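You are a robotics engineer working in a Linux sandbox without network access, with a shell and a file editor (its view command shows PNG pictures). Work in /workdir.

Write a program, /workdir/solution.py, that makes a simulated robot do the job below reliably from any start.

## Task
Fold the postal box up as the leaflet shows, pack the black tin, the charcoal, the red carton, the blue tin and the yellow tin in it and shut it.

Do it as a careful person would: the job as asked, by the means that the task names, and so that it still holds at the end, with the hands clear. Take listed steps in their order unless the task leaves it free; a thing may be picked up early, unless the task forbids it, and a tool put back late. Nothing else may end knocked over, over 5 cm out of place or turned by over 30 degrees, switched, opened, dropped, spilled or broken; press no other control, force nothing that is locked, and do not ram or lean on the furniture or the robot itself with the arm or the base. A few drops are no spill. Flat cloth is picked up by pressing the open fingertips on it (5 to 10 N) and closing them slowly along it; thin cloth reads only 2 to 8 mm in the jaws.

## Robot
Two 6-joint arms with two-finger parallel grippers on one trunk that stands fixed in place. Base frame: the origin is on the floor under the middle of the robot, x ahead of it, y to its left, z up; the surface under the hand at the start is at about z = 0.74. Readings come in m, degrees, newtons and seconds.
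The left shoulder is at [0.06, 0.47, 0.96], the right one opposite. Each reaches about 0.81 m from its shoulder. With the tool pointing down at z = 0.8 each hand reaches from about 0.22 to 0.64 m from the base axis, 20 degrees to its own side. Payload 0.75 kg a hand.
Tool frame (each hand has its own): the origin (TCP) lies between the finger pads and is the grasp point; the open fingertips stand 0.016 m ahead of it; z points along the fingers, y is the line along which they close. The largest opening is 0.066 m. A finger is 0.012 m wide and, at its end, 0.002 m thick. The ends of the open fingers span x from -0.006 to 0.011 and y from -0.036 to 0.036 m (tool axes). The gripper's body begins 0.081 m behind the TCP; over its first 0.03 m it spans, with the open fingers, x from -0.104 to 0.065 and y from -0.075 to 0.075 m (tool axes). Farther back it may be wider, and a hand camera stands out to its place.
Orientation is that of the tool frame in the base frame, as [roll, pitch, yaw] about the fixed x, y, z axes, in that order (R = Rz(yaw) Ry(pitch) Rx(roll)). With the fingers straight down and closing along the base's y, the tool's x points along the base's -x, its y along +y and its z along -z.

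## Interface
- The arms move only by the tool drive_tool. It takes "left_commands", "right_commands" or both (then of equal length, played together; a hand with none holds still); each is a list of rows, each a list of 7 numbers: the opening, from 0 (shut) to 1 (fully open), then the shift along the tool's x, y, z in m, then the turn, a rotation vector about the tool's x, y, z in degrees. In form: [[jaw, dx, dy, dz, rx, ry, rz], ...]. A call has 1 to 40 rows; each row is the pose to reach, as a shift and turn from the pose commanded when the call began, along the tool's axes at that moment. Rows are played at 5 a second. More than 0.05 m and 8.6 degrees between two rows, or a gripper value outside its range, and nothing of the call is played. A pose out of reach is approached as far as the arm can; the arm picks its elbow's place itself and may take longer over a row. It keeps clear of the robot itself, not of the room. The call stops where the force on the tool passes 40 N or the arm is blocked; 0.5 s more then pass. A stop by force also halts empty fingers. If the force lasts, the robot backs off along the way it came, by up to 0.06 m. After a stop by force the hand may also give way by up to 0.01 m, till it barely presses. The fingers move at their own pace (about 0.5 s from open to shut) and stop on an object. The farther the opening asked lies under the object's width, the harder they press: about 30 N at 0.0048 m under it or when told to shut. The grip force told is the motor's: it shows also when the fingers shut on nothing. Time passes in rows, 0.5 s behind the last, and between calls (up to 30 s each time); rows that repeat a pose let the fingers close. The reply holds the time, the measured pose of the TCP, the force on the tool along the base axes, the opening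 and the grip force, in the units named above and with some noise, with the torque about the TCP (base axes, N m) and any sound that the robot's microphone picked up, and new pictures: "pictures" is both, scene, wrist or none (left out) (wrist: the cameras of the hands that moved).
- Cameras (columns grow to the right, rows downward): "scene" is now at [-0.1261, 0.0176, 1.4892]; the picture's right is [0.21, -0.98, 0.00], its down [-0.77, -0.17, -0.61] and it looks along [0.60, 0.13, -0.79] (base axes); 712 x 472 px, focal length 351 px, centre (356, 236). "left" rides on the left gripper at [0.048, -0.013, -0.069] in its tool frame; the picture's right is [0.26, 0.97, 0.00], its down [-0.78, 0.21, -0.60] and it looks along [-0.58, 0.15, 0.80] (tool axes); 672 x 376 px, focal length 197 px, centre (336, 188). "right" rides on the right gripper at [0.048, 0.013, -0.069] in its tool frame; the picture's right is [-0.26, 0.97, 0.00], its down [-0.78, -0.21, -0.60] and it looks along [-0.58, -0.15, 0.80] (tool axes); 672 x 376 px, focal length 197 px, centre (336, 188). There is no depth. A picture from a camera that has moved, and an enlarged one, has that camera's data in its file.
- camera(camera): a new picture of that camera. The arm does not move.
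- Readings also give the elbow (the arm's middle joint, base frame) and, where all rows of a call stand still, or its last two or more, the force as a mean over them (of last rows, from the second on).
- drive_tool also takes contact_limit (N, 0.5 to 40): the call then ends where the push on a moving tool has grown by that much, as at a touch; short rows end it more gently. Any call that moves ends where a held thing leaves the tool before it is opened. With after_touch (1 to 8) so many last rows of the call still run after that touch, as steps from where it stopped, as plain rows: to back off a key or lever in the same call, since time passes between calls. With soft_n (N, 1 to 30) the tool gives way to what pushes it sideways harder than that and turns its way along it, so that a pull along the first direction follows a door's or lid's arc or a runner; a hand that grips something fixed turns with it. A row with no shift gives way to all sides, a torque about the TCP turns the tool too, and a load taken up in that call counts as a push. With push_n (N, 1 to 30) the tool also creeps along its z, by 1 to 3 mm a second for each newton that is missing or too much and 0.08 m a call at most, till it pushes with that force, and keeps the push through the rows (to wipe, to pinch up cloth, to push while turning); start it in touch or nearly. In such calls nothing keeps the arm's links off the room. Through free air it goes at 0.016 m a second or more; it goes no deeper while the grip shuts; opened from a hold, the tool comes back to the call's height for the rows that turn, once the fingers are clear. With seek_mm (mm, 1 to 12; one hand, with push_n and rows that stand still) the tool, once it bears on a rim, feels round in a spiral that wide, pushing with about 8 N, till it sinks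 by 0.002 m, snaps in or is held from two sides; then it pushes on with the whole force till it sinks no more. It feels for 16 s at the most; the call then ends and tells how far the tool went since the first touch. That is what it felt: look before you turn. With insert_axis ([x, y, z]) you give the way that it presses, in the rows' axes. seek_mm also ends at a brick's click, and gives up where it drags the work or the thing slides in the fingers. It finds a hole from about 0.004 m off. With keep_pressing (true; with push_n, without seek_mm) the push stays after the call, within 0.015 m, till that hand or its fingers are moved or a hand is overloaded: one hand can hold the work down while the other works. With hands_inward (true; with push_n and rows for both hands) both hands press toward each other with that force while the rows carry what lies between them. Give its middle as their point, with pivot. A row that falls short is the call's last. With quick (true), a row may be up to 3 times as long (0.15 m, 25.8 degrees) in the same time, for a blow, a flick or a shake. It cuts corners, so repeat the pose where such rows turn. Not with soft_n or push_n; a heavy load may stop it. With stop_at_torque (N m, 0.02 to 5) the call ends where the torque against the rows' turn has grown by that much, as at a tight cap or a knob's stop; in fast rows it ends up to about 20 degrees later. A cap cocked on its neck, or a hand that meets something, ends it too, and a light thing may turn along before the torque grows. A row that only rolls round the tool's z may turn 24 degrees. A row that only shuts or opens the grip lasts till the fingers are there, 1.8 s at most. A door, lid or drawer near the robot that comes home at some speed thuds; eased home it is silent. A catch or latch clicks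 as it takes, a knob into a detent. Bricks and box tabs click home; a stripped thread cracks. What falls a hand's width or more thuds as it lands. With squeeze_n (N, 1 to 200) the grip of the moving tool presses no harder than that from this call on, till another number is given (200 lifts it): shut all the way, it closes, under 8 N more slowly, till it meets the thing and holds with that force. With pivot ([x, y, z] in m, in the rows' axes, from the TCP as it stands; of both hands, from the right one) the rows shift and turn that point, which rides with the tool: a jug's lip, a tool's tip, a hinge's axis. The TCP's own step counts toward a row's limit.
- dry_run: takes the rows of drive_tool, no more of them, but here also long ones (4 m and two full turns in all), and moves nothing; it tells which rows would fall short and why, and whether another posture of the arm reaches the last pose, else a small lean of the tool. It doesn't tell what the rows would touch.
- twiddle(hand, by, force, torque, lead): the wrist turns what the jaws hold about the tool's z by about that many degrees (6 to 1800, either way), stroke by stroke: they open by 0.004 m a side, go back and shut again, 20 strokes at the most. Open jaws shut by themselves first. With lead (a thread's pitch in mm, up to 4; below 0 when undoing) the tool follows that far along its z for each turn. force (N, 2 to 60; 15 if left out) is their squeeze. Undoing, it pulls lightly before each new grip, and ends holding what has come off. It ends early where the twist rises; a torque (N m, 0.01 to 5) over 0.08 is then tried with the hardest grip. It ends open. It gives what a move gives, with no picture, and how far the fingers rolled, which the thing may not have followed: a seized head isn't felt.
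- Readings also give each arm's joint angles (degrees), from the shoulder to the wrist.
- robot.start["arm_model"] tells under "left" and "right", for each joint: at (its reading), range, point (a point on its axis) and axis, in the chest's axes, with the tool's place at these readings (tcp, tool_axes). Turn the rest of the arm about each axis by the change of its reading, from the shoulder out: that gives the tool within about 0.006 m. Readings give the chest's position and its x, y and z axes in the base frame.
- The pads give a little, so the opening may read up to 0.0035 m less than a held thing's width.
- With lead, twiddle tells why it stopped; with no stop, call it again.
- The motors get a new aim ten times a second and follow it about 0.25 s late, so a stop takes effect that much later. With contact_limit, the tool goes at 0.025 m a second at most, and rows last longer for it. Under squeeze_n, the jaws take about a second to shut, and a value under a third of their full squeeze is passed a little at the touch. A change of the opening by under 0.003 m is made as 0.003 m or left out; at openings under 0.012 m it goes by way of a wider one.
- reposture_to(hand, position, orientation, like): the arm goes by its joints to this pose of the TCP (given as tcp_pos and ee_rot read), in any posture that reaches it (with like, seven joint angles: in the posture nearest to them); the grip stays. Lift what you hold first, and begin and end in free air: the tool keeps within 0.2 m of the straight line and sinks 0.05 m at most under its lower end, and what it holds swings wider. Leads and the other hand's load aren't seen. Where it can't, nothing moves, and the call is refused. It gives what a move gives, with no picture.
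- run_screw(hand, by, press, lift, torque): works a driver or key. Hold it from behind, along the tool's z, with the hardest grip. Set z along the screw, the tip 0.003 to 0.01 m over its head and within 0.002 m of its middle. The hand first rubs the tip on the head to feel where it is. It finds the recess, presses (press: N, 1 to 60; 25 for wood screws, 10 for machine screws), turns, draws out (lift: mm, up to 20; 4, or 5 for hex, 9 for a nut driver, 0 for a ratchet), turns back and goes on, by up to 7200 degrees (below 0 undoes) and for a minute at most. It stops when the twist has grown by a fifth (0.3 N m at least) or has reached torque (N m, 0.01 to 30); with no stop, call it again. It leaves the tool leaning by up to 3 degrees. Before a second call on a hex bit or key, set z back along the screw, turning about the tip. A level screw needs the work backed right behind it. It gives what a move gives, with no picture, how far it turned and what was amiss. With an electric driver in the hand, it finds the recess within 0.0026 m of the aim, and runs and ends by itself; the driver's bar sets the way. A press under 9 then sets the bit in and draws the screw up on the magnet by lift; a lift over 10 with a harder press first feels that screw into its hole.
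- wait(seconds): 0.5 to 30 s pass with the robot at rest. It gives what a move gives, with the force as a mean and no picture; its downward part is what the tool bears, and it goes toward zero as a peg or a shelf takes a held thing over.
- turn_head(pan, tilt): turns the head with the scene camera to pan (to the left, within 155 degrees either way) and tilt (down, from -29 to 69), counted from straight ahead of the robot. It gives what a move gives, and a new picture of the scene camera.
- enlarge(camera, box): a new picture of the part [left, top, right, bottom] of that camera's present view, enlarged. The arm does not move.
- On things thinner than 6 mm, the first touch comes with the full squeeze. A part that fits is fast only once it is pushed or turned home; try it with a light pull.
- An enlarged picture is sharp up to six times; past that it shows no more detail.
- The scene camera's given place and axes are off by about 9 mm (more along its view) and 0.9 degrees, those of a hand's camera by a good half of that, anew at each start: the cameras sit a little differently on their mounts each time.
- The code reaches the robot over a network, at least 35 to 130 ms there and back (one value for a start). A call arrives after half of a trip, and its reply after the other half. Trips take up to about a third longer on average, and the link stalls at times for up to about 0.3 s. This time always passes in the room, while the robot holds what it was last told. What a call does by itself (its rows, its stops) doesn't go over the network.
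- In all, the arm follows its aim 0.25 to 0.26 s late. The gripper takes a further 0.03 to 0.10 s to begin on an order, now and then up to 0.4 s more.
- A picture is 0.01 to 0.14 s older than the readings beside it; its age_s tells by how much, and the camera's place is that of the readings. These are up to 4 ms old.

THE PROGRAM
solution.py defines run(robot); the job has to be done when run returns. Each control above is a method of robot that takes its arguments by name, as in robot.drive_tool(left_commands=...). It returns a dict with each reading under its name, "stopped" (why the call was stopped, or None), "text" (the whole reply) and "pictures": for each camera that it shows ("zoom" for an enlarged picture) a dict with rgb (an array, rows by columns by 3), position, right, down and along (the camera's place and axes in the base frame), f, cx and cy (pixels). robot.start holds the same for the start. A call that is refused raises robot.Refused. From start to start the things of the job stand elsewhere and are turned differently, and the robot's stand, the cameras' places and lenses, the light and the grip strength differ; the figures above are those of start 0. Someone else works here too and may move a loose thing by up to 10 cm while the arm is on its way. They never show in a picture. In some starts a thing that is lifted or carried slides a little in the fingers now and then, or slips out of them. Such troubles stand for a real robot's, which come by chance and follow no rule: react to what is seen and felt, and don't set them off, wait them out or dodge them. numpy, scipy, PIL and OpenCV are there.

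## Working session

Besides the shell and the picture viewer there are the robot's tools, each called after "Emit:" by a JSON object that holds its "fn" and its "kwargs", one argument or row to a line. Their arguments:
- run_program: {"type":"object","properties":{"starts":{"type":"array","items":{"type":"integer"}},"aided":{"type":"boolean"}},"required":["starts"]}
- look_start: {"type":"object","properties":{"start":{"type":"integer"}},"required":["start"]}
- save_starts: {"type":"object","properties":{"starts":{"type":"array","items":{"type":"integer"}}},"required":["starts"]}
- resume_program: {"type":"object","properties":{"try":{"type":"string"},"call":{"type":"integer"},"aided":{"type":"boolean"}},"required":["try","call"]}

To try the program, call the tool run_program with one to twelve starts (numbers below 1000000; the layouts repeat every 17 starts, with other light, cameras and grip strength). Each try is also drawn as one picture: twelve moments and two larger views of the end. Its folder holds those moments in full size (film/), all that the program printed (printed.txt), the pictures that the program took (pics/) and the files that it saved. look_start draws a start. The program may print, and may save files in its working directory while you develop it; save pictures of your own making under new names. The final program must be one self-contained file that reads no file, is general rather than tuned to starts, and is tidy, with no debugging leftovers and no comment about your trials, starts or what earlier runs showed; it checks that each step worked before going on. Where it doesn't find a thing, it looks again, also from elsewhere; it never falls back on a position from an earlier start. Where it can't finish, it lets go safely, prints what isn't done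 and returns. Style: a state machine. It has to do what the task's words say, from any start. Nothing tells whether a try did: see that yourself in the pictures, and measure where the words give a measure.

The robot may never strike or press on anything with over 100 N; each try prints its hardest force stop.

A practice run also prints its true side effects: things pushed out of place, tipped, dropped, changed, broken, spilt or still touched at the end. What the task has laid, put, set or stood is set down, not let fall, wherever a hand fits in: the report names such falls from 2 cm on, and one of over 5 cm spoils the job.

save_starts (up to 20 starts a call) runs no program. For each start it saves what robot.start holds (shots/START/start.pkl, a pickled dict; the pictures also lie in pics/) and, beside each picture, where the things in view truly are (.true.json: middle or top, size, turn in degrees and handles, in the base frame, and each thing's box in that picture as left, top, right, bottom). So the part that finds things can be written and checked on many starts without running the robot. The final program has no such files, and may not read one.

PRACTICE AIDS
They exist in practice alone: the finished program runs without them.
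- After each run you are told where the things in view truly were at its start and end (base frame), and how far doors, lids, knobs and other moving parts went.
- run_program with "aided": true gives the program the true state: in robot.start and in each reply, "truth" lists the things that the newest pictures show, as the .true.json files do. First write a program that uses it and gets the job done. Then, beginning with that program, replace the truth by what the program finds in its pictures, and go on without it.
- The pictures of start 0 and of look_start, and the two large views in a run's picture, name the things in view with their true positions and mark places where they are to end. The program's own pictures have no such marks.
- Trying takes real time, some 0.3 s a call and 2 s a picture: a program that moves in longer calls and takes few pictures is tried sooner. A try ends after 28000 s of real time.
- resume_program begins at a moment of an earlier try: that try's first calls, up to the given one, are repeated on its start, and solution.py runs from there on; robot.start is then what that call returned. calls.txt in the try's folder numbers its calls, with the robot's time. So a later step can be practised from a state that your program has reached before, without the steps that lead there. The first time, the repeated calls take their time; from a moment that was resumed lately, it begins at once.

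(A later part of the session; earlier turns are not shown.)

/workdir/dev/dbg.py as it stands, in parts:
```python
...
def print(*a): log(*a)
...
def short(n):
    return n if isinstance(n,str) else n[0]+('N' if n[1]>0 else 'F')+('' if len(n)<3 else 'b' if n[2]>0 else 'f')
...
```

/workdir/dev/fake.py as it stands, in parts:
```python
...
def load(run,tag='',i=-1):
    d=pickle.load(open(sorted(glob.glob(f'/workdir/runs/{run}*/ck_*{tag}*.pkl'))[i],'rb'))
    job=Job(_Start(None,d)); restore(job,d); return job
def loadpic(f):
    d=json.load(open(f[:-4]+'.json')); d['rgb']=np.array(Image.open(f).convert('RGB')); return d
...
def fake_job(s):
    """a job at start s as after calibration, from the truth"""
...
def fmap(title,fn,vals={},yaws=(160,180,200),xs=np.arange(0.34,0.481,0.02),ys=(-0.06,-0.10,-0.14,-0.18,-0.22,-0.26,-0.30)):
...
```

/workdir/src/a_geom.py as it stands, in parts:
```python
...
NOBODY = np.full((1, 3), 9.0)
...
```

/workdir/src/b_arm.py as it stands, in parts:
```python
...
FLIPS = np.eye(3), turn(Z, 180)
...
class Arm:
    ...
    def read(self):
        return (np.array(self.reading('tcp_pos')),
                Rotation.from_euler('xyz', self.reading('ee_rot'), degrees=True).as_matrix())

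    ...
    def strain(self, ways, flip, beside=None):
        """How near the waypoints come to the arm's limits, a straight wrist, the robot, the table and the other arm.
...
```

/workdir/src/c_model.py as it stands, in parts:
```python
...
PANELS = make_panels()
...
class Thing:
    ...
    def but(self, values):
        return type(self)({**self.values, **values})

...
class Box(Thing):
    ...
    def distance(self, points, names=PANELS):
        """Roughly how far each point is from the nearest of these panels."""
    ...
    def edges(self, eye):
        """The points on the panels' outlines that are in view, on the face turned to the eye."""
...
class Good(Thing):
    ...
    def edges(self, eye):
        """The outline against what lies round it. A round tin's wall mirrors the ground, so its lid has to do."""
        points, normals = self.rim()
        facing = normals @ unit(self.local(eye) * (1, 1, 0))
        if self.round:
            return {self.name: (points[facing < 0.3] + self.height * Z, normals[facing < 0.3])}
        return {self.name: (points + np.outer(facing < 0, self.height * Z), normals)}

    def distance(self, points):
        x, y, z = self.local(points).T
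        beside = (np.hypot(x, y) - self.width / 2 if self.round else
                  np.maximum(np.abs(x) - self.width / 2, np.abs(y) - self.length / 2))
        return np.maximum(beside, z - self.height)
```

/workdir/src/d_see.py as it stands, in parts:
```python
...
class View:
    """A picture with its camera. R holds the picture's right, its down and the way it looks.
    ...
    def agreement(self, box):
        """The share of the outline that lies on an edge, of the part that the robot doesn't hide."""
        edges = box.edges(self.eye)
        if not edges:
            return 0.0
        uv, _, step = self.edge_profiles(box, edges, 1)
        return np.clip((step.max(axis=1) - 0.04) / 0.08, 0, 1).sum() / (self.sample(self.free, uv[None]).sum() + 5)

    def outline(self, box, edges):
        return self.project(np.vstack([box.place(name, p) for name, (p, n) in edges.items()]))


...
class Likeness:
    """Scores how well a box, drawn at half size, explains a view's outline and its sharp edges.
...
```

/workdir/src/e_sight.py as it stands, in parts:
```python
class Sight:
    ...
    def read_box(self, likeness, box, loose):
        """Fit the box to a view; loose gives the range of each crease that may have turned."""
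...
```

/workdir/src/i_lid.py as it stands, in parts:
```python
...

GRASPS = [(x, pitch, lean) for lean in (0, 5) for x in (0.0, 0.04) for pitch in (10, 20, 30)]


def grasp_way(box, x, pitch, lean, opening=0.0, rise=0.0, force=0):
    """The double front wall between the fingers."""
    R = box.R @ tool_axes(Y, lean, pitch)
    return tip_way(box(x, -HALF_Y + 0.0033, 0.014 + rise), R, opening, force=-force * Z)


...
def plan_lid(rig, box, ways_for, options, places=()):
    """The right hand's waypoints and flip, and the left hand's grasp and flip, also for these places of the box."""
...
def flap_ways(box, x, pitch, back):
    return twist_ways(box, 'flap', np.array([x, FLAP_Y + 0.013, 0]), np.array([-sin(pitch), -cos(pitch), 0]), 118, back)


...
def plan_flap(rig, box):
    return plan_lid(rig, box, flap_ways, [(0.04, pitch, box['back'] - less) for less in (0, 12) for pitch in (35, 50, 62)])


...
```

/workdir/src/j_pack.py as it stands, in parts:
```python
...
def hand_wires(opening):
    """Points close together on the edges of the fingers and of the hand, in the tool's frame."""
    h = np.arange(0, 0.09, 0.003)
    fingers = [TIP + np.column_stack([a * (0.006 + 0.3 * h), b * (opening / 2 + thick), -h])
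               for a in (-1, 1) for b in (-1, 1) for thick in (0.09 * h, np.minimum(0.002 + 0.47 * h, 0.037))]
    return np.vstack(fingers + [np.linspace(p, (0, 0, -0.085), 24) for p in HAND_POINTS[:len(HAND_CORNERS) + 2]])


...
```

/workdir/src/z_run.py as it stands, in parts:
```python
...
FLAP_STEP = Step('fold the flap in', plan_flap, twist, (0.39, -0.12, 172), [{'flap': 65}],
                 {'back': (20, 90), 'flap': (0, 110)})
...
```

```bash
cd /workdir && cat dev/dbg.py dev/mk.py dev/fake.py dev/sim.py dev/simall.sh dev/lg.sh dev/see.py dev/mont.py dev/full.py dev/t2.py
```

```text
import pickle,base64,zlib,time,builtins
np.set_printoptions(precision=4, suppress=True, linewidth=200)
ANG={}; VERBOSE=set(); CUR=['']
_log=[]
def log(*a):
    with open('log.txt','a') as f: builtins.print(*a,file=f)
def print(*a): log(*a)
def say(*a): log(*a); builtins.print(*a)
def short(n):
    return n if isinstance(n,str) else n[0]+('N' if n[1]>0 else 'F')+('' if len(n)<3 else 'b' if n[2]>0 else 'f')
TN={'front wall':'front','wall top':'top','inner wall':'inner','back wall':'back','lid':'lid','lid flap':'flap'}
for _s,_w in ((1,'right'),(-1,'left')):
    TN.update({f'{_w} side':('side',_s),f'{_w} front ear':('ear',_s,-1),f'{_w} back ear':('ear',_s,1),f'{_w} lid wing':('wing',_s)})
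def _note(self,name,reply):
    self.calls=getattr(self,'calls',0)+1
    for l in reply['text'].split('\n'):
        if l and not l.startswith(('clock','left_','right_','chest','head pan','left joints allow','right joints allow','stops so far','taken')) and 'of its own' not in l: log(f'   [{self.calls}] TEXT',l[:200])
    if 'truth' in reply and reply.get('pictures'):
        T=reply['truth']; T=T['things'] if isinstance(T,dict) else T; self.T={t['name']:t for t in T}
Rig.note=_note
def told(rig,tag,est=None):
    out=[]; T=getattr(rig,'T',{})
    if 'postal box' in T:
        t=T['postal box']; out.append(f"true {t['centre'][:2]} {t['yaw']:.0f}"+(f" TILT {t['tilt']} z {t['centre'][2]}" if t['tilt'] else ''))
    if est is not None: out.append(f"est {est.centre[:2].round(3)} {wrap(est['yaw']):.1f}")
    now={TN[n[11:]]:t['now'] for n,t in T.items() if n[11:] in TN and 'now' in t}
    for n in PANELS:
        changed=n in now and abs(now[n]-ANG.get(n,0))>0.9; e=est[n] if est is not None else None
        if changed: ANG[n]=now[n]
        if changed or (e is not None and abs(e-ANG.get(('e',n),0))>1.5): out.append(f"{short(n)}={now.get(n,'')}"+(f"/{e:.0f}" if e is not None else '')); ANG['e',n]=e if e is not None else ANG.get(('e',n),0)
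    log(f"[{rig.calls}] {tag} t={rig.readings['clock']}",', '.join(out))
_survey=Sight.survey
def survey(self,*a):
    b=_survey(self,*a); told(self.rig,'  survey',b); return b
Sight.survey=survey
_find_good=Sight.find_good
def find_good(self,good):
    g=_find_good(self,good); rig=self.rig; t=getattr(rig,'T',{}).get(g.name)
    log(f"   {g.name} {'in box '+str((rig.box.local(g.centre)*1000).round()) if rig.box.holds(g) else g.centre.round(3)} yaw {wrap(g['yaw']-rig.box['yaw']*rig.box.holds(g)):.0f}",
        '' if t is None else f"err {((g.centre-t['centre'])*1000).round(1)} {(g['yaw']-t['yaw']+45)%90-45:.0f} tilt {t['tilt']}")
    return g
Sight.find_good=find_good
def plain(v):
    if isinstance(v,(Box,Good)): return ('@'+type(v).__name__,v.values)
    if isinstance(v,Way): return ('@Way',tuple(v))
    if isinstance(v,Table): return ('@Table',v.__dict__)
    if isinstance(v,Step): return None
    if isinstance(v,Counter): return ('@Counter',dict(v))
    if type(v) is dict: return {k:plain(x) for k,x in v.items()}
    if type(v) is list: return [plain(x) for x in v]
    return v
def rich(v):
    if type(v) is tuple and len(v)==2 and isinstance(v[0],str) and v[0][0]=='@':
        if v[0]=='@Table': t=Table.__new__(Table); t.__dict__.update(v[1]); return t
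        return Way(*v[1]) if v[0]=='@Way' else {'@Box':Box,'@Good':Good,'@Counter':Counter}[v[0]](v[1])
    if type(v) is dict: return {k:rich(x) for k,x in v.items()}
    if type(v) is list: return [rich(x) for x in v]
    return v
def _plain(o,skip): return {k:plain(v) for k,v in o.__dict__.items() if k not in skip}
def checkpoint(job,tag):
    rig=job.rig; w=job.sight.whole
    d=dict(job=_plain(job,('rig','sight')),rig=_plain(rig,('robot','left','right','readings','T','trail')),left=_plain(rig.left,('rig',)),right=_plain(rig.right,('rig',)),
           readings={k:v for k,v in rig.readings.items() if k not in('pictures','truth','text')},pose=job.sight.pose,grey=job.sight.grey,whole=None if w is None else (w.eye,w.R,w.f,w.middle,w.rgb.shape),ANG=ANG)
    pickle.dump(d,open(f'ck_{rig.calls:04d}_{tag}.pkl','wb'))
def restore(job,d):
    rig=job.rig
    for o,k in ((job,'job'),(rig,'rig'),(rig.left,'left'),(rig.right,'right')): o.__dict__.update(rich(d[k]))
    rig.readings=d['readings']; job.sight.pose=d['pose']; job.sight.grey=d['grey']; ANG.update(d['ANG'])
    w=job.sight.whole=View.__new__(View); w.eye,w.R,w.f,w.middle,shape=d['whole']; w.rgb=np.zeros(shape,np.float32)
class _Start:
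    def __init__(s,robot,d): s.r=robot; s.start=d['readings']
    def __getattr__(s,k): return getattr(s.r,k)
def begin(robot):
    if not RESUME: return Job(robot)
    d=pickle.loads(zlib.decompress(base64.b64decode(RESUME))); job=Job(_Start(robot,d)); restore(job,d); return job
def truth(rig,tag='',*names):
    rig.call('enlarge',camera='scene',box=[150,100,600,400]); T=getattr(rig,'T',{})
    got={TN[k[11:]]:t['now'] for k,t in T.items() if k[11:] in TN and 'now' in t}; t=T.get('postal box')
    log(f'   [{rig.calls}] TRUE',tag,f"{t['centre']} {t['yaw']:.0f} tilt {t['tilt']}" if t else '',' '.join(f"{short(n)}={a}" for n,a in got.items() if abs(a)>1.5 or n in names))
    return got
def show(arm,tag='',T=True):
    h=arm.here; log('    ',tag,arm.hand[0],'err',np.round((h.p-arm.way.p)*1000,1),np.round(to_rotvec(h.R@arm.way.R.T),1),'F',arm.reading('contact_force'),'w',arm.opening,arm.reading('gripper_force'))
    if T and any(v in CUR[0] for v in VERBOSE): truth(arm.rig)
class Halt(Exception): pass
def watched(job,stop=None,most=99):
    """log each state, checkpoint before each decision; stop before the step whose name holds `stop`"""
    job.bad=[]
    def wrapped(name):
        fn=getattr(Job,name)
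        def state(self):
            step=self.step.name if self.step and name in ('fold','move_box','pack') else ''
            if step: CUR[0]=step if name!='move_box' else 'move'
            if stop and stop in step: raise Halt(step)
            if name=='decide': checkpoint(self,'decide')
            t0=time.process_time()
            if step or name in ('recover','give_up'): log(f'[{getattr(self.rig,"calls",0)}] == {name} {step}')
            try: return fn(self)
            except Setback as e:
                import traceback
                BAD.append(f'{name} {step}: {str(e)[:70]}'); log('   SETBACK',e,[f'{f.name}:{f.lineno}' for f in traceback.extract_tb(e.__traceback__)[-4:]])
                if len(BAD)>most: raise Halt('too many setbacks')
                raise
            finally:
                if time.process_time()-t0>6: log(f'   cpu {time.process_time()-t0:.0f}s in {name}')
        return state
    for name in STATES: setattr(job,name,partial(wrapped(name),job))
    return job
BAD=[]; STATES='find_box measure_arms look decide fold move_box check_goods pack recover give_up'.split()
def drive(robot,stop=None,most=99,first=None):
    import traceback
    job=watched(begin(robot),stop,most); d=job.__dict__
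    global _plain
    old=_plain
    _plain=lambda o,skip: old(o,(*skip,*STATES,'bad'))
    try: job.run(first or ('decide' if RESUME else 'find_box'))
    except Halt as e: say('halted',e)
    except Exception as e: say('FAILED',repr(e)[:300],[f'{f.name}:{f.lineno}' for f in traceback.extract_tb(e.__traceback__)[-6:]])
    say(f"calls {job.rig.calls} t={job.rig.readings['clock']:.0f} last: {job.step and job.step.name}; again:",{k:v for k,v in job.tries.items() if v>1 and k[0]!='look'})
    for b in BAD[:8]: builtins.print('  ',b)
    return job
def guarded(fn):
    def run(robot):
        import traceback
        try: fn(robot)
        except Exception as e:
            say('FAILED',repr(e)[:300],[f'{f.name}:{f.lineno}' for f in traceback.extract_tb(e.__traceback__)[-5:]])
    return run
#!/usr/bin/env python3
"""mk.py final | mk.py main.py [try checkpoint-substring [index]]: build solution.py"""
import sys,glob,base64,zlib,py_compile,re
src=''.join(open(f).read() for f in sorted(glob.glob('/workdir/src/*.py')))
if sys.argv[1]=='final':
    out=''.join(l for l in src.splitlines(True) if not l.lstrip().startswith('show(') and '# dev' not in l)
else:
    blob=''
    if len(sys.argv)>2:
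        f=sorted(glob.glob(f'/workdir/runs/{sys.argv[2]}*/ck_*{sys.argv[3]}*.pkl'))[int(sys.argv[4]) if len(sys.argv)>4 else -1]
        blob=base64.b64encode(zlib.compress(open(f,'rb').read())).decode(); print('resume',f.split('/')[-2],'call',int(f.split('ck_')[1][:4]),f.split('/')[-1])
    out=src+'\n'+open('/workdir/dev/dbg.py').read()+f'RESUME={blob!r}\n'+open('/workdir/'+sys.argv[1]).read()
open('/workdir/solution.py','w').write(out)
py_compile.compile('/workdir/solution.py',doraise=True)
import glob,pickle,time,json,sys
from PIL import Image
for f in sorted(glob.glob('/workdir/src/*.py')): exec(compile(open(f).read(),f,'exec'))
_p=print
RESUME=''; exec(open('/workdir/dev/dbg.py').read()); print=_p
np.set_printoptions(precision=3, suppress=True, linewidth=200)
def load(run,tag='',i=-1):
    d=pickle.load(open(sorted(glob.glob(f'/workdir/runs/{run}*/ck_*{tag}*.pkl'))[i],'rb'))
    job=Job(_Start(None,d)); restore(job,d); return job
def loadpic(f):
    d=json.load(open(f[:-4]+'.json')); d['rgb']=np.array(Image.open(f).convert('RGB')); return d
def things(s,cam='scene'):
    T=json.load(open(f'/workdir/shots/{s}/pics/000_{cam}.true.json')); T=T['things'] if isinstance(T,dict) else T
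    return {t['name']:t for t in T}
def fake_job(s):
    """a job at start s as after calibration, from the truth"""
    d=pickle.load(open(sorted(glob.glob('/workdir/runs/069_start25/ck_*cal*.pkl'))[-1],'rb'))
    job=Job(_Start(None,d)); rig=job.rig; T=things(s); t=T['postal box']
    for a in (rig.left,rig.right): a.errors=np.zeros(18); a.errors[11]=-0.011
    rig.box=Box({'x':t['centre'][0],'y':t['centre'][1],'yaw':t['yaw']})
    p=loadpic(f'/workdir/shots/{s}/pics/000_scene.png'); w=fit_camera(View(p,table_colour(p)),rig.box,(15,10,6,4,3,2))
    for n in GOODS:
        for cam in ('scene','left','right'):
            if n in things(s,cam): t=things(s,cam)[n]; break
        rig.goods[n]=Good({'name':n,'x':t['centre'][0],'y':t['centre'][1],'z':BOARD,'yaw':t['yaw']+(90 if t['size'][0]>t['size'][1]+.005 else 0)})
    m=cv2.morphologyEx((w.smooth.max(axis=2)<75).astype(np.uint8),cv2.MORPH_CLOSE,np.ones((11,11),np.uint8)); m=cv2.dilate(m,np.ones((9,9),np.uint8))
    P=w.on_level(np.dstack(np.indices(m.shape)[::-1]),TABLE); by=np.mean([g['y'] for g in rig.goods.values()])
    w.smooth[(m>0)&(P[...,0]>0.4)&(P[...,0]<0.6)&(P[...,1]<by-0.085)&(P[...,1]>by-0.62)]=128; w.smooth=cv2.medianBlur(w.smooth,3)
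    rig.table=Table(w,rig.box,rig.goods.values()); job.wide=w
    return job
UP={('side',1):84,('side',-1):84}; EARS={**UP,**{('ear',s,t):84 for s in (1,-1) for t in (1,-1)}}
TRAY={**EARS,**TUCKED}; OPENBOX={**TRAY,'back':44,'lid':10,('wing',1):91,('wing',-1):91,'flap':65}
def fmap(title,fn,vals={},yaws=(160,180,200),xs=np.arange(0.34,0.481,0.02),ys=(-0.06,-0.10,-0.14,-0.18,-0.22,-0.26,-0.30)):
    print(title,' x=',xs.round(2),yaws); t0=time.time()
    for y in ys:
        row=[]
        for yaw in yaws:
            r=''
            for x in xs:
                try: k=fn(Box({'x':x,'y':y,'yaw':yaw,**vals})); r+=k if isinstance(k,str) else '#'
                except Setback as e: r+='.' if 'reach' in str(e) else '-'
            row.append(r)
        print('  y=%.2f'%y,'   '.join(row))
    print('  %.0f ms each'%((time.time()-t0)*1000/len(ys)/len(xs)/len(yaws)))
exec(open('/workdir/dev/fake.py').read())
def moved(rig,goal):
    for n,g in rig.goods.items():
        if rig.box.holds(g):
            x,y,z=goal(*rig.box.local(g.centre)); rig.goods[n]=g.but({'x':x,'y':y,'z':z,'yaw':g['yaw']+goal['yaw']-rig.box['yaw']})
    rig.box=goal
def sim(s):
    job=fake_job(s); rig=job.rig; job.sight.find_good=lambda g:g; out=[]; T0=time.time()
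    for _ in range(60):
        t0=time.time(); st=job.decide()
        if st is None: out.append('DONE'); break
        if st=='check_goods': st=job.check_goods()
        step=job.step; plan=job.plan_for(step); nm=''.join(w[0] for w in step.name.split() if w!='the')
        if plan is None:
            try: goal,move,*how=choose_place(rig,step.place,step.plan)
            except Setback as e: out.append(f'STUCK at {step.name}: {e} ({time.time()-t0:.0f}s)'); break
            out.append(f"<{move.__name__[-4:]} {goal['x']:.3f} {goal['y']:.3f} {goal['yaw']:.0f} {time.time()-t0:.0f}s>"); moved(rig,goal); continue
        out.append(nm)
        if st=='pack': rig.goods[plan[0][0].name]=plan[1][0]
        else: rig.box=rig.box.but(step.outcomes[0]); job.seatings+=step is SEAT_STEP
    print(s,f'edge {rig.table.edge:.3f} {time.time()-T0:.0f}s',' '.join(out),flush=True)
for s in sys.argv[1:]: sim(int(s))
cd /workdir; A=(${@:-0 1 2 4 5 6 7 8 9 10 11 12 13 14 15 16}); printf "%s\n" "${A[@]}" | timeout 560 xargs -P2 -n1 python3 dev/sim.py 2>&1 | sort -n | sed -E 's/<side /</g; s/ 0s>/>/g; s/0\././g; s/(lbeo[nf]s|b[nf]s|r[nf]s) //g'
#!/bin/bash
d=$(ls -d /workdir/runs/${1:-}* | tail -1); echo $d
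sed -E 's/ (earNb|earFb|earNf|earFf|sideN|sideF)=8[0-9.]+//g; s/ +/ /g' $d/log.txt | cut -c1-${2:-170}
for f in ('a_geom','b_arm','c_model','d_see','e_sight'): exec(open(f'/workdir/src/{f}.py').read())
import pickle,json,copy,time
np.set_printoptions(precision=3, suppress=True, linewidth=200)
def loadpic(path):
    c=json.load(open(path.replace('.png','.json'))); c['rgb']=cv2.imread(path)[:,:,::-1].copy(); return c
def moved(view,x):
    v=copy.copy(view); v.R=from_rotvec(x[:3])@view.R; v.eye=view.eye+x[3:6]; return v
def draw(view,box,k=2):
    im=cv2.resize(view.rgb.astype(np.uint8),None,fx=k,fy=k,interpolation=cv2.INTER_CUBIC)[:,:,::-1].copy()
    for u,v in view.outline(box,box.edges(view.eye)):
        if abs(u)<5000 and abs(v)<5000: cv2.circle(im,(int((u+0.5)*k*16-8),int((v+0.5)*k*16-8)),20,(0,0,255),-1,cv2.LINE_AA,4)
    return im
def sheet(ims,cols=2,path='/tmp/a.png'):
    h=max(i.shape[0] for i in ims); w=max(i.shape[1] for i in ims); rows=(len(ims)+cols-1)//cols; W=np.zeros((h*rows,w*cols,3),np.uint8)
    for i,m in enumerate(ims): W[i//cols*h:i//cols*h+m.shape[0],i%cols*w:i%cols*w+m.shape[1]]=m
    cv2.imwrite(path,W)
import sys
from PIL import Image
fs=sys.argv[1:]
cols=2
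if fs[0].isdigit(): cols=int(fs.pop(0))
ims=[Image.open(f).convert('RGB') for f in fs]
w=712 if cols<=2 else 1424//cols
ims=[m.resize((w,int(m.height*w/m.width)),Image.LANCZOS) if m.width>w else m for m in ims]
h=max(m.height for m in ims); rows=(len(ims)+cols-1)//cols
W=Image.new('RGB',(w*min(cols,len(ims)),h*rows))
for i,m in enumerate(ims): W.paste(m,((i%cols)*w,(i//cols)*h))
W.save('/tmp/a.png')
def run(robot): drive(robot,most=6)
def run(robot):
    VERBOSE.update(['pack','shut']); drive(robot,most=2)
```

```bash
cd /workdir && bash dev/lg.sh 074 200; ls runs/074_start14 runs/074_start14/film; ls runs/074_start14/pics | tail -8; python3 dev/mont.py 2 runs/074_start14/pics/507_zoom.png runs/074_start14/pics/509_zoom.png runs/074_start14/film/05*.png runs/074_start14/film/06*.png
```

```text
/workdir/runs/074_start14
[390] == fold fold in the near wing
 pinched r err [0.3 0.9 1.4] [ 0.2 -0.2 -0.1] F [7.4, 4.5, -0.3] w 0.0019 28.4
 half r err [-1.2 0.8 -0.8] [-0. 0. 0.5] F [-5.8, -3.0, -2.2] w 0.002 27.5
 twisted r err [-0.3 -0.4 -1.4] [ 0.1 -0.4 1.7] F [-5.0, -1.9, 1.1] w 0.0027 27.9
[410] survey t=727.3 true [0.384, -0.091] 178, est [ 0.39 -0.1 ] 178.1, back=/43, lid=/8, flap=-7.2/0, wingN=/91
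[410] == fold fold in the far wing
 pinched r err [0.3 0. 0. ] [-0. -0.2 0.1] F [-2.2, -0.2, 0.3] w 0.0019 28.1
 half r err [ 1. -1.9 -0.1] [-0.2 -0.2 -0.5] F [14.3, 8.2, 0.6] w 0.002 28.0
 twisted r err [ 1.1 -3.8 0.9] [ 0.6 0. -1.5] F [8.1, 2.1, -2.6] w 0.0027 27.9
[430] survey t=772.5 true [0.384, -0.09] 178, est [ 0.39 -0.098] 177.9, earNf=/85, sideF=/86, wingF=/91
[430] == fold fold the flap in
 pinched r err [0.1 1.2 2.3] [ 0.3 -0.2 0.3] F [4.8, 4.7, -5.7] w 0.0019 27.8
 half r err [-1. 0.7 -1.4] [ 0.7 0.1 -0.2] F [-2.2, -4.8, 0.7] w 0.002 28.4
 twisted r err [-0.4 15.6 3.4] [ 2.5 -0.8 2.1] F [-3.8, 8.1, 11.7] w 0.0049 27.0
 SETBACK lost sight of the box ['state:2418', 'look:2245', 'survey:2355', 'survey:1110']
setback: lost sight of the box
[452] == recover 
 SETBACK lost sight of the box ['state:2418', 'look:2245', 'survey:2355', 'survey:1110']
setback: lost sight of the box
[457] == recover 
 SETBACK lost sight of the box ['state:2418', 'look:2245', 'survey:2355', 'survey:1110']
halted too many setbacks
calls 462 t=825 last: fold the flap in; again: {('move', 'fold in the near front ear'): 2, ('move', 'fold the inner wall down'): 2, 'setbacks': 2}
runs/074_start14:
calls.txt
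ck_0390_decide.pkl
ck_0410_decide.pkl
ck_0430_decide.pkl
film
film.png
log.txt
pics
printed.txt
solution.py

runs/074_start14/film:
00_647s.png
01_682s.png
02_682s.png
03_718s.png
04_758s.png
05_801s.png
06_801s.png
07_819s.png
08_823s.png
09_827s.png
10_827s.png
11_827s.png
514_zoom.json
514_zoom.png
517_zoom.json
517_zoom.png
518_scene.json
518_scene.png
519_zoom.json
519_zoom.png
```

View /tmp/a.png

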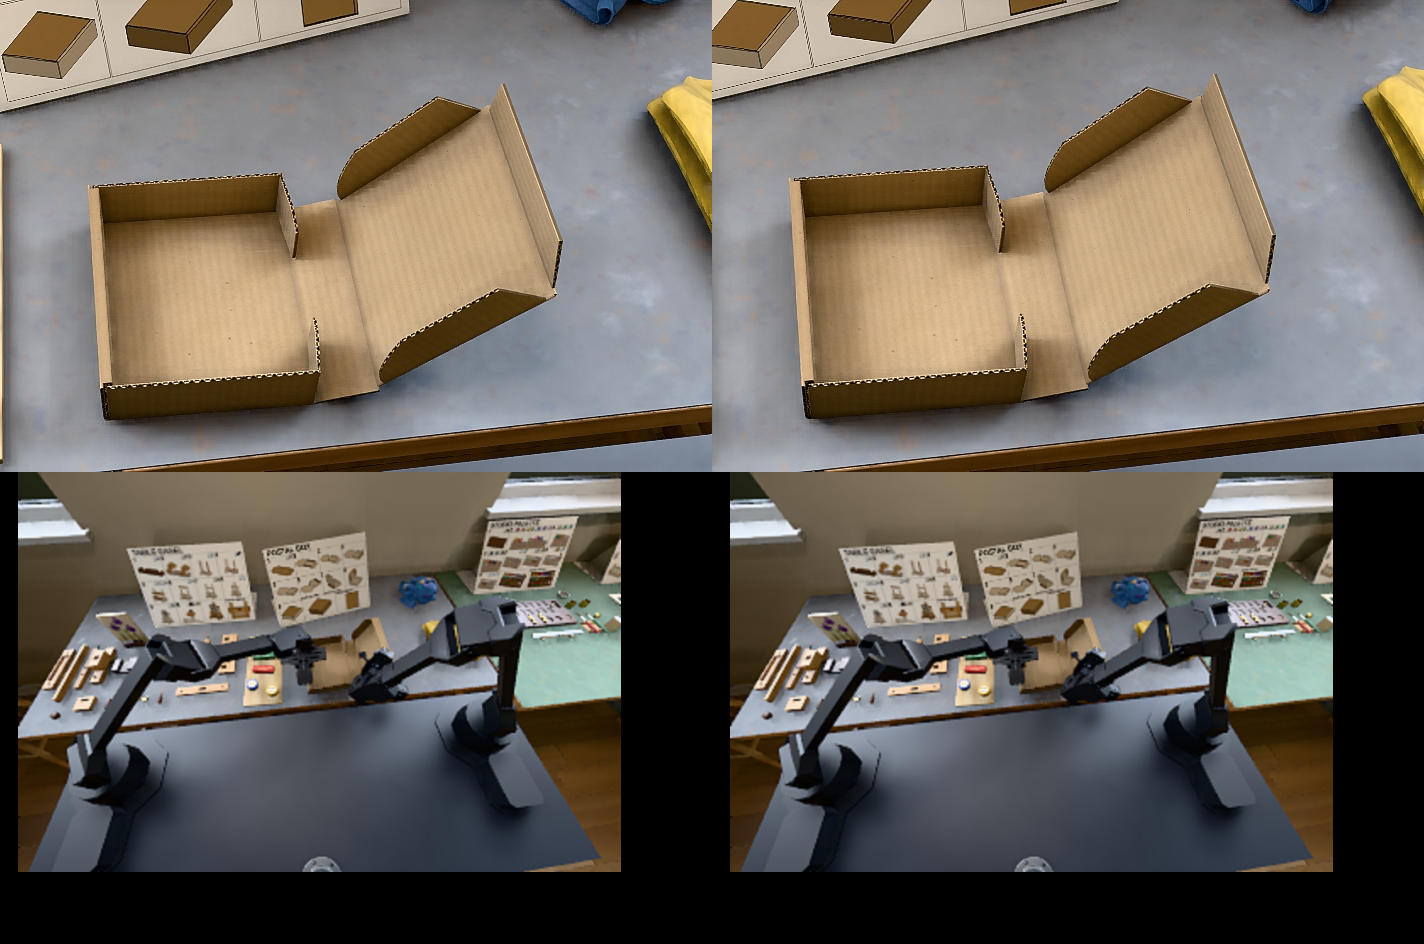

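```bash
cd /workdir && cat > dev/h1.py <<'E'
exec(open('/workdir/dev/fake.py').read())
def draw(view,box,k=1):
    im=cv2.resize(view.rgb.clip(0,255).astype(np.uint8),None,fx=k,fy=k,interpolation=cv2.INTER_CUBIC)[:,:,::-1].copy()
    for u,v in view.outline(box,box.edges(view.eye)):
        if abs(u)<5000 and abs(v)<5000: cv2.circle(im,(int((u+0.5)*k*16-8),int((v+0.5)*k*16-8)),20,(0,0,255),-1,cv2.LINE_AA,4)
    return im
def sheet(ims,cols=2,path='/tmp/a.png'):
    h=max(i.shape[0] for i in ims); w=max(i.shape[1] for i in ims); rows=(len(ims)+cols-1)//cols; W=np.zeros((h*rows,w*cols,3),np.uint8)
    for i,m in enumerate(ims): W[i//cols*h:i//cols*h+m.shape[0],i%cols*w:i%cols*w+m.shape[1]]=m
    cv2.imwrite(path,W)
def desc(b): return f"{b.centre[:2].round(3)} {b['yaw']:.1f} "+' '.join(f"{short(n)}={b[n]:.0f}" for n in PANELS if abs(b[n])>1)
E
cat > /tmp/x.py <<'E'
exec(open('/workdir/dev/h1.py').read())
job=load('074_start14','0430'); s=job.sight; box=job.rig.box
v=View(loadpic('/workdir/runs/074_start14/pics/507_zoom.png'),s.grey,*s.pose)
g=box.but({'flap':65}); L=Likeness(v,g)
a=s.read_box(L,g,FLAP_STEP.loose); print(desc(box)); print(desc(a),v.agreement(a),L(a))
b=s.read_box(L,g,{'back':(10,90),'lid':(-20,40),'flap':(0,110)}); print(desc(b),v.agreement(b),L(b))
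sheet([draw(v,a),draw(v,b)])
print(json.load(open('/workdir/runs/074_start14/pics/507_zoom.json')).keys())
p=plan_flap(job.rig,box); print(p[2],[np.round(w.p,3) for w in p[0][::4]])
for o in [(0.04, pitch, box['back'] - less) for less in (0, 12) for pitch in (35, 50, 62)]:
    w=flap_ways(box,*o); print(o,np.allclose(w[10].p,p[0][10].p),[round(job.rig.right.strain(w,f,NOBODY),1) for f in FLIPS])
E
python3 /tmp/x.py; tail -30 runs/074_start14/printed.txt | cut -c1-200
```

```text
[ 0.39  -0.098] 177.9 front=89 top=90 inner=90 back=42 lid=8 sideN=87 earNf=85 earNb=85 wingN=92 sideF=86 earFf=85 earFb=85 wingF=91
[ 0.395 -0.097] 177.8 front=89 top=90 inner=90 back=25 lid=8 flap=78 sideN=87 earNf=85 earNb=84 wingN=92 sideF=86 earFf=85 earFb=85 wingF=91 0.37615547 -1699.3875732421875
[ 0.395 -0.097] 177.7 front=89 top=90 inner=90 back=11 lid=32 flap=60 sideN=87 earNf=85 earNb=84 wingN=93 sideF=86 earFf=85 earFb=85 wingF=91 0.4638944 -1415.5875244140625
dict_keys(['position', 'right', 'down', 'along', 'f', 'cx', 'cy', 'age_s'])
(0.0, 10, 0) [array([ 0.288, -0.35 ,  0.934]), array([ 0.331, -0.328,  0.907]), array([ 0.332, -0.313,  0.913]), array([ 0.332, -0.297,  0.908]), array([ 0.333, -0.288,  0.894]), array([ 0.332, -0.299,  0.909]), array([ 0.295, -0.28 ,  0.937])]
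(0.04, 35, np.float64(41.73077383766219)) False [np.float64(1.1), np.float64(2.0)]
(0.04, 50, np.float64(41.73077383766219)) True [np.float64(2.5), np.float64(-0.1)]
(0.04, 62, np.float64(41.73077383766219)) False [np.float64(141.5), np.float64(-1.0)]
(0.04, 35, np.float64(29.73077383766219)) False [np.float64(5.3), np.float64(5.7)]
(0.04, 50, np.float64(29.73077383766219)) False [np.float64(2.5), np.float64(146.7)]
(0.04, 62, np.float64(29.73077383766219)) False [np.float64(1.0), np.float64(0.5)]
halted too many setbacks
calls 462 t=825 last: fold the flap in; again: {('move', 'fold in the near front ear'): 2, ('move', 'fold the inner wall down'): 2, 'setbacks': 2}
   look : lost sight of the box
   look : lost sight of the box
   look : lost sight of the box
```

View /tmp/a.png

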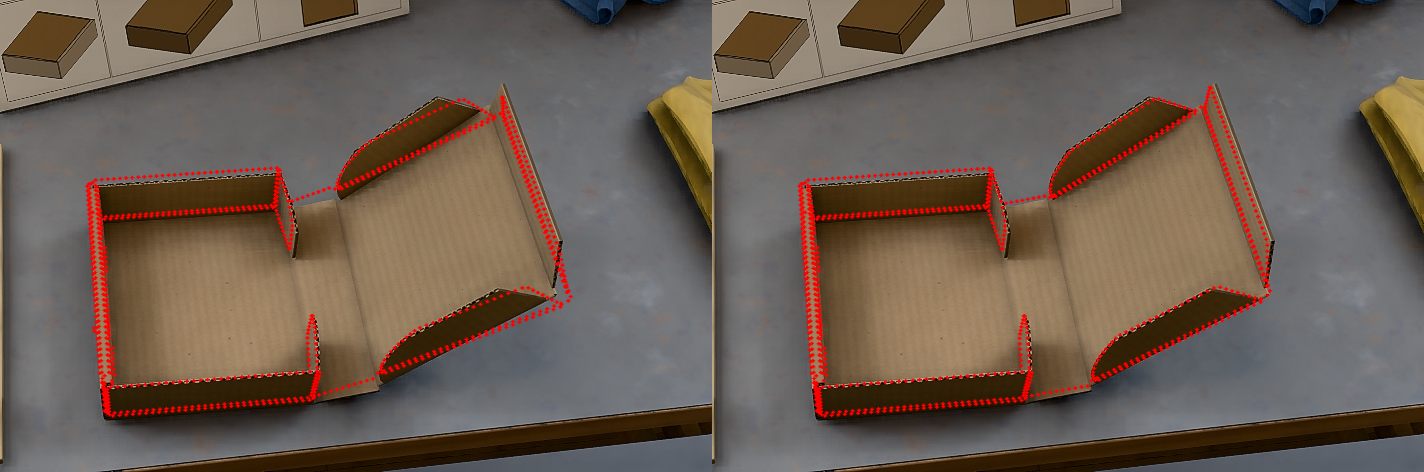

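```bash
cd /workdir && ls runs/074_start14/pics | head -30; cat runs/074_start14/calls.txt | tail -45 | cut -c1-150; cat > /tmp/x.py <<'E'
exec(open('/workdir/dev/h1.py').read())
job=load('074_start14','0430'); s=job.sight; box=job.rig.box; rig=job.rig
def hand_wires2(opening): return hand_wires(opening)
for o in [(0.04,35,42),(0.04,50,42),(0.04,62,42),(0.04,35,55),(0.04,50,55),(0.0,35,42),(0.0,20,42)]:
    w=flap_ways(box,*o)
    for f in FLIPS:
        out=[]
        for k in range(5,17):
            a=118*(k-4)/12
            b=box.but({'flap':a,'back':o[2]})
            P=w[k].p+hand_wires(0.003)@(w[k].R@f).T
            d={n:b.distance(P,[n]).min() for n in PANELS if n not in('flap',)}
            n=min(d,key=d.get); out.append(f"{short(n)}{d[n]*1000:.0f}")
        print(o,round(rig.right.strain(w,f,NOBODY),1),' '.join(out))
E
python3 /tmp/x.py
```

```text
444_zoom.json
444_zoom.png
465_zoom.json
465_zoom.png
486_zoom.json
486_zoom.png
507_zoom.json
507_zoom.png
508_scene.json
508_scene.png
509_zoom.json
509_zoom.png
512_zoom.json
512_zoom.png
513_scene.json
513_scene.png
514_zoom.json
514_zoom.png
517_zoom.json
517_zoom.png
518_scene.json
518_scene.png
519_zoom.json
519_zoom.png
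418 745.7 s drive_tool
419 749.9 s drive_tool
420 757.5 s wait
421 761.7 s drive_tool
422 763.5 s drive_tool
423 764.5 s drive_tool
424 765.2 s drive_tool
425 766.4 s drive_tool
426 767.6 s drive_tool
427 768.5 s reposture_to
428 770.1 s reposture_to
429 772.5 s reposture_to
430 772.5 s enlarge
431 776.0 s reposture_to
432 778.0 s drive_tool
433 779.4 s drive_tool
434 780.3 s drive_tool
435 784.1 s reposture_to
436 785.9 s drive_tool
437 787.3 s drive_tool
438 790.8 s drive_tool
439 793.9 s drive_tool
440 801.5 s wait
441 804.3 s drive_tool
442 805.6 s drive_tool
443 806.6 s drive_tool
444 807.4 s drive_tool
445 809.8 s drive_tool
446 811.2 s drive_tool
447 812.1 s reposture_to
448 814.9 s reposture_to
449 817.2 s reposture_to
450 817.5 s enlarge
451 818.7 s camera
452 818.9 s enlarge
453 820.7 s reposture_to
454 821.4 s reposture_to
455 821.5 s enlarge
456 822.6 s camera
457 822.8 s enlarge
458 824.5 s reposture_to
459 825.4 s reposture_to
460 825.5 s enlarge
461 826.6 s camera
462 826.8 s enlarge
(0.04, 35, 42) 1.5 lid8 lid8 lid8 lid8 lid8 lid8 lid8 wingN7 wingN4 wingN-0 wingN-0 wingN-1
(0.04, 35, 42) 2.4 lid11 lid11 lid11 lid11 lid11 lid11 lid11 lid11 wingN9 wingN4 wingN-1 wingN-1
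(0.04, 50, 42) 2.5 lid7 lid7 lid7 lid7 lid7 lid7 wingN4 wingN-1 wingN-1 wingN-0 wingN-0 wingN-0
(0.04, 50, 42) -0.1 lid11 lid11 lid11 lid11 lid11 lid11 wingN7 wingN-0 wingN-0 wingN-0 wingN-0 wingN-0
(0.04, 62, 42) 141.5 lid6 lid6 lid6 lid6 lid6 wingN3 wingN-0 wingN-1 wingN-1 wingN-1 wingN-1 wingN-1
(0.04, 62, 42) -1.0 lid11 lid11 lid11 lid11 lid11 wingN6 wingN1 wingN-0 wingN-0 wingN-0 wingN-0 wingN-1
(0.04, 35, 55) 2.5 lid8 lid8 lid8 lid8 lid8 lid8 lid8 wingN7 wingN4 wingN-0 wingN-0 wingN-1
(0.04, 35, 55) 97.8 lid11 lid11 lid11 lid11 lid11 lid11 lid11 lid11 wingN9 wingN4 wingN-1 wingN-1
(0.04, 50, 55) 2.5 lid7 lid7 lid7 lid7 lid7 lid7 wingN4 wingN-1 wingN-1 wingN-0 wingN-0 wingN-0
(0.04, 50, 55) -0.1 lid11 lid11 lid11 lid11 lid11 lid11 wingN7 wingN-0 wingN-0 wingN-0 wingN-0 wingN-0
(0.0, 35, 42) 0.0 lid8 lid8 lid8 lid8 lid8 lid8 lid8 lid8 wingN6 wingN3 wingN3 wingN3
(0.0, 35, 42) 18.5 lid11 lid11 lid11 lid11 lid11 lid11 lid11 lid11 lid11 lid10 lid9 lid8
(0.0, 20, 42) -14.4 lid10 lid10 lid10 lid10 lid10 lid10 lid10 lid10 lid9 lid9 lid8 lid7
(0.0, 20, 42) 134.0 lid11 lid11 lid11 lid11 lid11 lid11 lid11 lid11 lid11 lid11 lid9 lid8
```

```bash
cd /workdir && cat > /tmp/x.py <<'E'
exec(open('/workdir/dev/h1.py').read())
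job=load('074_start14','0430'); s=job.sight; box=job.rig.box; rig=job.rig
print('clearance mm, rows x, cols pitch; flip0/flip1')
P_=(0,10,20,28,35,42,50)
for x in (0.06,0.04,0.02,0,-0.02,-0.04,-0.06):
    row=[]
    for pitch in P_:
        w=flap_ways(box,x,pitch,42); r=[]
        for f in FLIPS:
            m=1
            for k in range(5,17):
                b=box.but({'flap':118*(k-4)/12})
                m=min(m,b.distance(w[k].p+hand_wires(0.003)@(w[k].R@f).T,[n for n in PANELS if n!='flap']).min())
            r.append(f'{m*1000:.0f}')
        row.append('/'.join(r))
    print(x,row)
job=fake_job(14); rig=job.rig; rig.table=None
for opts in ([(0.04, p, 44 - less) for less in (0, 12) for p in (35, 50, 62)],
             [(x,p,b) for b in (44,32,56) for x,p in ((0,20),(0,30),(-0.03,40),(0.03,15),(0,10))],):
  fmap('flap',lambda b: plan_lid(rig,b,flap_ways,opts),{**OPENBOX,'flap':0},yaws=(165,180,195),xs=np.arange(0.34,0.441,0.02),ys=(-0.04,-0.08,-0.12,-0.16))
E
python3 /tmp/x.py
```

```text
clearance mm, rows x, cols pitch; flip0/flip1
0.06 ['9/9', '-0/4', '-1/-1', '-1/-1', '-1/-1', '-1/-1', '-0/-1']
0.04 ['9/9', '8/9', '4/8', '-0/-0', '-1/-1', '-1/-1', '-1/-0']
0.02 ['9/9', '8/9', '7/9', '6/9', '-1/1', '-1/-1', '-1/-1']
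0 ['9/9', '8/9', '7/9', '7/9', '3/9', '-0/9', '-1/5']
-0.02 ['9/9', '8/9', '7/9', '7/7', '4/1', '-1/-1', '-1/-1']
-0.04 ['9/9', '8/9', '7/9', '7/-1', '6/-1', '6/-1', '-0/-1']
-0.06 ['9/5', '8/9', '7/9', '7/9', '6/2', '6/-0', '5/-1']
flap  x= [0.34 0.36 0.38 0.4  0.42 0.44] (165, 180, 195)
  y=-0.04 ######   ######   #..###
  y=-0.08 ######   ######   ...###
  y=-0.12 ######   #.####   ######
  y=-0.16 .#####   ##....   ......
  20 ms each
flap  x= [0.34 0.36 0.38 0.4  0.42 0.44] (165, 180, 195)
  y=-0.04 ######   ######   ######
  y=-0.08 #####.   ######   ######
  y=-0.12 ##...#   ######   ######
  y=-0.16 ######   #.###.   ......
  45 ms each
```

```bash
cd /workdir && python3 - <<'E'
import re
p='src/i_lid.py'; s=open(p).read()
s=s.replace("""    return plan_lid(rig, box, flap_ways, [(0.04, pitch, box['back'] - less) for less in (0, 12) for pitch in (35, 50, 62)])
""","""    return plan_lid(rig, box, flap_ways, [(*grip, box['back'] + more) for more in (0, -12, 12) for grip in FLAP_GRIPS])
""")
s=s.replace("""def grasp_way(""","""FLAP_GRIPS = (0, 20), (0, 30), (0.03, 15), (0, 10), (-0.04, 20)


def grasp_way(""",1).replace("""for pitch in (10, 20, 30)]


FLAP_GRIPS""","""for pitch in (10, 20, 30)]
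FLAP_GRIPS""")
open(p,'w').write(s)
E
python3 dev/mk.py dev/t2.py 074_start14 0430
```

```text
resume 074_start14 call 430 ck_0430_decide.pkl
```

Emit:
{"fn": "resume_program", "kwargs": {
  "try": "074_start14",
  "call": 430,
  "aided": true
}}

```text
start 14: the program ran to its end; ended at 891 s after 46 calls; force stops 0; side effects: none; picture: runs/075_start14/film.png
truly, at the start (base frame, m): postal box middle [0.42, -0.142, 0.741], turned -168.0 degrees; black tin middle [0.544, 0.13, 0.758], turned -85.0 degrees; postal box inside top [0.421, -0.144, 0.743], turned -168.0 degrees; charcoal middle [0.469, 0.133, 0.758], turned -92.0 degrees; red carton middle [0.404, 0.135, 0.757], turned -99.0 degrees; blue tin middle [0.34, 0.173, 0.758], turned -92.0 degrees; yellow tin middle [0.308, 0.104, 0.758], turned -92.0 degrees; picture ledge middle [0.505, 0.272, 0.748], turned 0.0 degrees; easel upright middle [0.505, 0.363, 0.749], turned -90.0 degrees; top rail middle [0.35, 0.35, 0.746], turned -90.0 degrees; easel foot middle [0.5, 0.42, 0.766], turned -90.0 degrees; postal box right front ear middle [0.28, -0.063, 0.741], turned to -0.0 degrees (shut 90.0, open 0.0); postal box front wall middle [0.398, -0.039, 0.741], turned to -0.0 degrees (shut 90.0, open 0.0); postal box wall top middle [0.392, -0.012, 0.741], turned to -0.0 degrees (shut 90.0, open 0.0); postal box right side middle [0.302, -0.168, 0.741], turned to 0.0 degrees (shut 90.0, open 0.0); order board middle [0.424, 0.134, 0.744], turned -92.0 degrees
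truly, at the end (base frame, m): postal box middle [0.383, -0.089, 0.741], turned 178.0 degrees; black tin middle [0.544, 0.13, 0.758], turned -85.0 degrees; postal box inside top [0.383, -0.091, 0.743], turned 178.0 degrees; charcoal middle [0.469, 0.133, 0.758], turned -92.0 degrees; red carton middle [0.404, 0.135, 0.757], turned -99.0 degrees; blue tin middle [0.34, 0.173, 0.758], turned -92.0 degrees; yellow tin middle [0.308, 0.104, 0.758], turned -92.0 degrees; ledge peg middle [0.333, 0.49, 0.747], turned -90.0 degrees; wing nut middle [0.335, 0.542, 0.749], turned -90.0 degrees; top rail middle [0.35, 0.35, 0.746], turned -90.0 degrees; wing nut middle [0.335, 0.608, 0.749], turned -90.0 degrees; folded yellow painting shirt middle [0.46, -0.625, 0.771], turned -89.0 degrees; folded yellow painting shirt middle [0.47, -0.62, 0.75], turned -91.0 degrees; postal box lid flap middle [0.375, -0.302, 0.902], turned to 68.6 degrees (shut 90.0, open 0.0); ledge peg middle [0.333, 0.66, 0.747], turned -90.0 degrees; easel foot middle [0.5, 0.42, 0.766], turned -90.0 degrees
truly, parts that move: postal box right front ear turns from 90 (shut) to 0 (open) degrees: -0 at the start, -0 to 89.6 on the way, 89.6 at the end; postal box front wall turns from 90 (shut) to 0 (open) degrees: -0 at the start, -0 to 90.2 on the way, 89.4 at the end; postal box wall top turns from 90 (shut) to 0 (open) degrees: -0 at the start, -0 to 91.8 on the way, 91.8 at the end; postal box right side turns from 90 (shut) to 0 (open) degrees: 0 at the start, 0 to 89.5 on the way, 89.5 at the end; postal box lid flap turns from 90 (shut) to 0 (open) degrees: 1.4 at the start, -18.4 to 117.2 on the way, 68.6 at the end; postal box left side turns from 90 (shut) to 0 (open) degrees: 89.1 at the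 start, 89 to 89.5 on the way, 89.5 at the end; postal box right back ear turns from 90 (shut) to 0 (open) degrees: 85.3 at the start, 84.6 to 85.3 on the way, 85.2 at the end; postal box left back ear turns from 90 (shut) to 0 (open) degrees: 85.3 at the start, 84.6 to 87.1 on the way, 85.2 at the end
halted too many setbacks
calls 476 t=890 last: pack the black tin; again: {('move', 'fold in the near front ear'): 2, ('move', 'fold the inner wall down'): 2, 'press the tabs home': 2, ('move', 'pack the black tin'): 3, 'setbacks': 2}
   move_box pack the black tin: there is no room for the next fold
   move_box pack the black tin: there is no room for the next fold
   move_box pack the black tin: there is no room for the next fold
```

```bash
cd /workdir && bash dev/lg.sh 075 200; ls runs/075*/ck*
```

```text
/workdir/runs/075_start14
[430] == fold fold the flap in
 pinched r err [-0.4 1.3 1.8] [ 0.1 -0.3 -0. ] F [8.3, 1.6, -5.6] w 0.0019 28.1
 half r err [-0.7 0.5 -0.9] [ 0.5 -0.1 -0.4] F [-6.9, -3.3, 0.3] w 0.002 28.1
 twisted r err [ 0.2 3.2 -1.5] [ 0.1 -0. 0.1] F [-1.5, -2.0, 1.3] w 0.0019 27.8
[450] survey t=813.4 true [0.383, -0.089] 178, est [ 0.389 -0.097] 177.3, front=/89, back=/40, flap=68.6/70
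[450] == fold press the tabs home
 seated l err [-2.6 2.6 -4.3] [ 0.8 -0.9 -0.8] F [7.0, -2.1, 23.7] w 0.0621 0.1
[455] survey t=825.7 true [0.383, -0.089] 178, est [ 0.389 -0.097] 177.3, earNb=/85
 black tin [0.552 0.12 0.748] yaw -175 err [ 7.8 -10.2 -10. ] -0 tilt 0
 charcoal [0.476 0.121 0.748] yaw 177 err [ 7.2 -12.4 -10. ] -1 tilt 0
 red carton [0.412 0.125 0.748] yaw 169 err [ 7.6 -10.1 -9. ] -2 tilt 0
 blue tin [0.347 0.162 0.748] yaw -180 err [ 7.4 -10.9 -10. ] 2 tilt 0
 yellow tin [0.315 0.095 0.748] yaw -180 err [ 7. -9.3 -10. ] 2 tilt 0
[460] == pack pack the black tin
[460] == move_box pack the black tin
 SETBACK there is no room for the next fold ['state:2419', 'move_box:2273', 'choose_place:2093']
 cpu 184s in move_box
setback: there is no room for the next fold
[460] == recover 
[463] survey t=858.1 true [0.383, -0.089] 178, est [ 0.389 -0.097] 177.3
 black tin [0.552 0.12 0.748] yaw -175 err [ 7.8 -10.2 -10. ] -0 tilt 0
 charcoal [0.476 0.121 0.748] yaw 177 err [ 7.2 -12.4 -10. ] -1 tilt 0
 red carton [0.411 0.123 0.748] yaw 170 err [ 7.3 -11.6 -9. ] -1 tilt 0
 blue tin [0.347 0.162 0.748] yaw -180 err [ 7.4 -10.9 -10. ] 2 tilt 0
 yellow tin [0.315 0.095 0.748] yaw -180 err [ 6.9 -9.3 -10. ] 2 tilt 0
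[468] == pack pack the black tin
[468] == move_box pack the black tin
 SETBACK there is no room for the next fold ['state:2419', 'move_box:2273', 'choose_place:2093']
 cpu 180s in move_box
setback: there is no room for the next fold
[468] == recover 
[471] survey t=890.5 true [0.383, -0.089] 178, est [ 0.389 -0.097] 177.3
 black tin [0.552 0.12 0.748] yaw -175 err [ 7.8 -10.2 -10. ] -0 tilt 0
 charcoal [0.476 0.121 0.748] yaw 177 err [ 7.2 -12.4 -10. ] -1 tilt 0
 red carton [0.412 0.123 0.748] yaw 171 err [ 7.8 -11.7 -9. ] -0 tilt 0
 blue tin [0.347 0.162 0.748] yaw -180 err [ 7.4 -10.9 -10. ] 2 tilt 0
 yellow tin [0.315 0.095 0.748] yaw 180 err [ 6.9 -9.3 -10. ] 2 tilt 0
[476] == pack pack the black tin
[476] == move_box pack the black tin
 SETBACK there is no room for the next fold ['state:2419', 'move_box:2273', 'choose_place:2093']
 cpu 183s in move_box
halted too many setbacks
calls 476 t=890 last: pack the black tin; again: {('move', 'fold in the near front ear'): 2, ('move', 'fold the inner wall down'): 2, 'press the tabs home': 2, ('move', 'pack the black tin'): 3, 'setb
runs/075_start14/ck_0430_decide.pkl
runs/075_start14/ck_0450_decide.pkl
runs/075_start14/ck_0455_decide.pkl
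runs/075_start14/ck_0463_decide.pkl
runs/075_start14/ck_0471_decide.pkl
```

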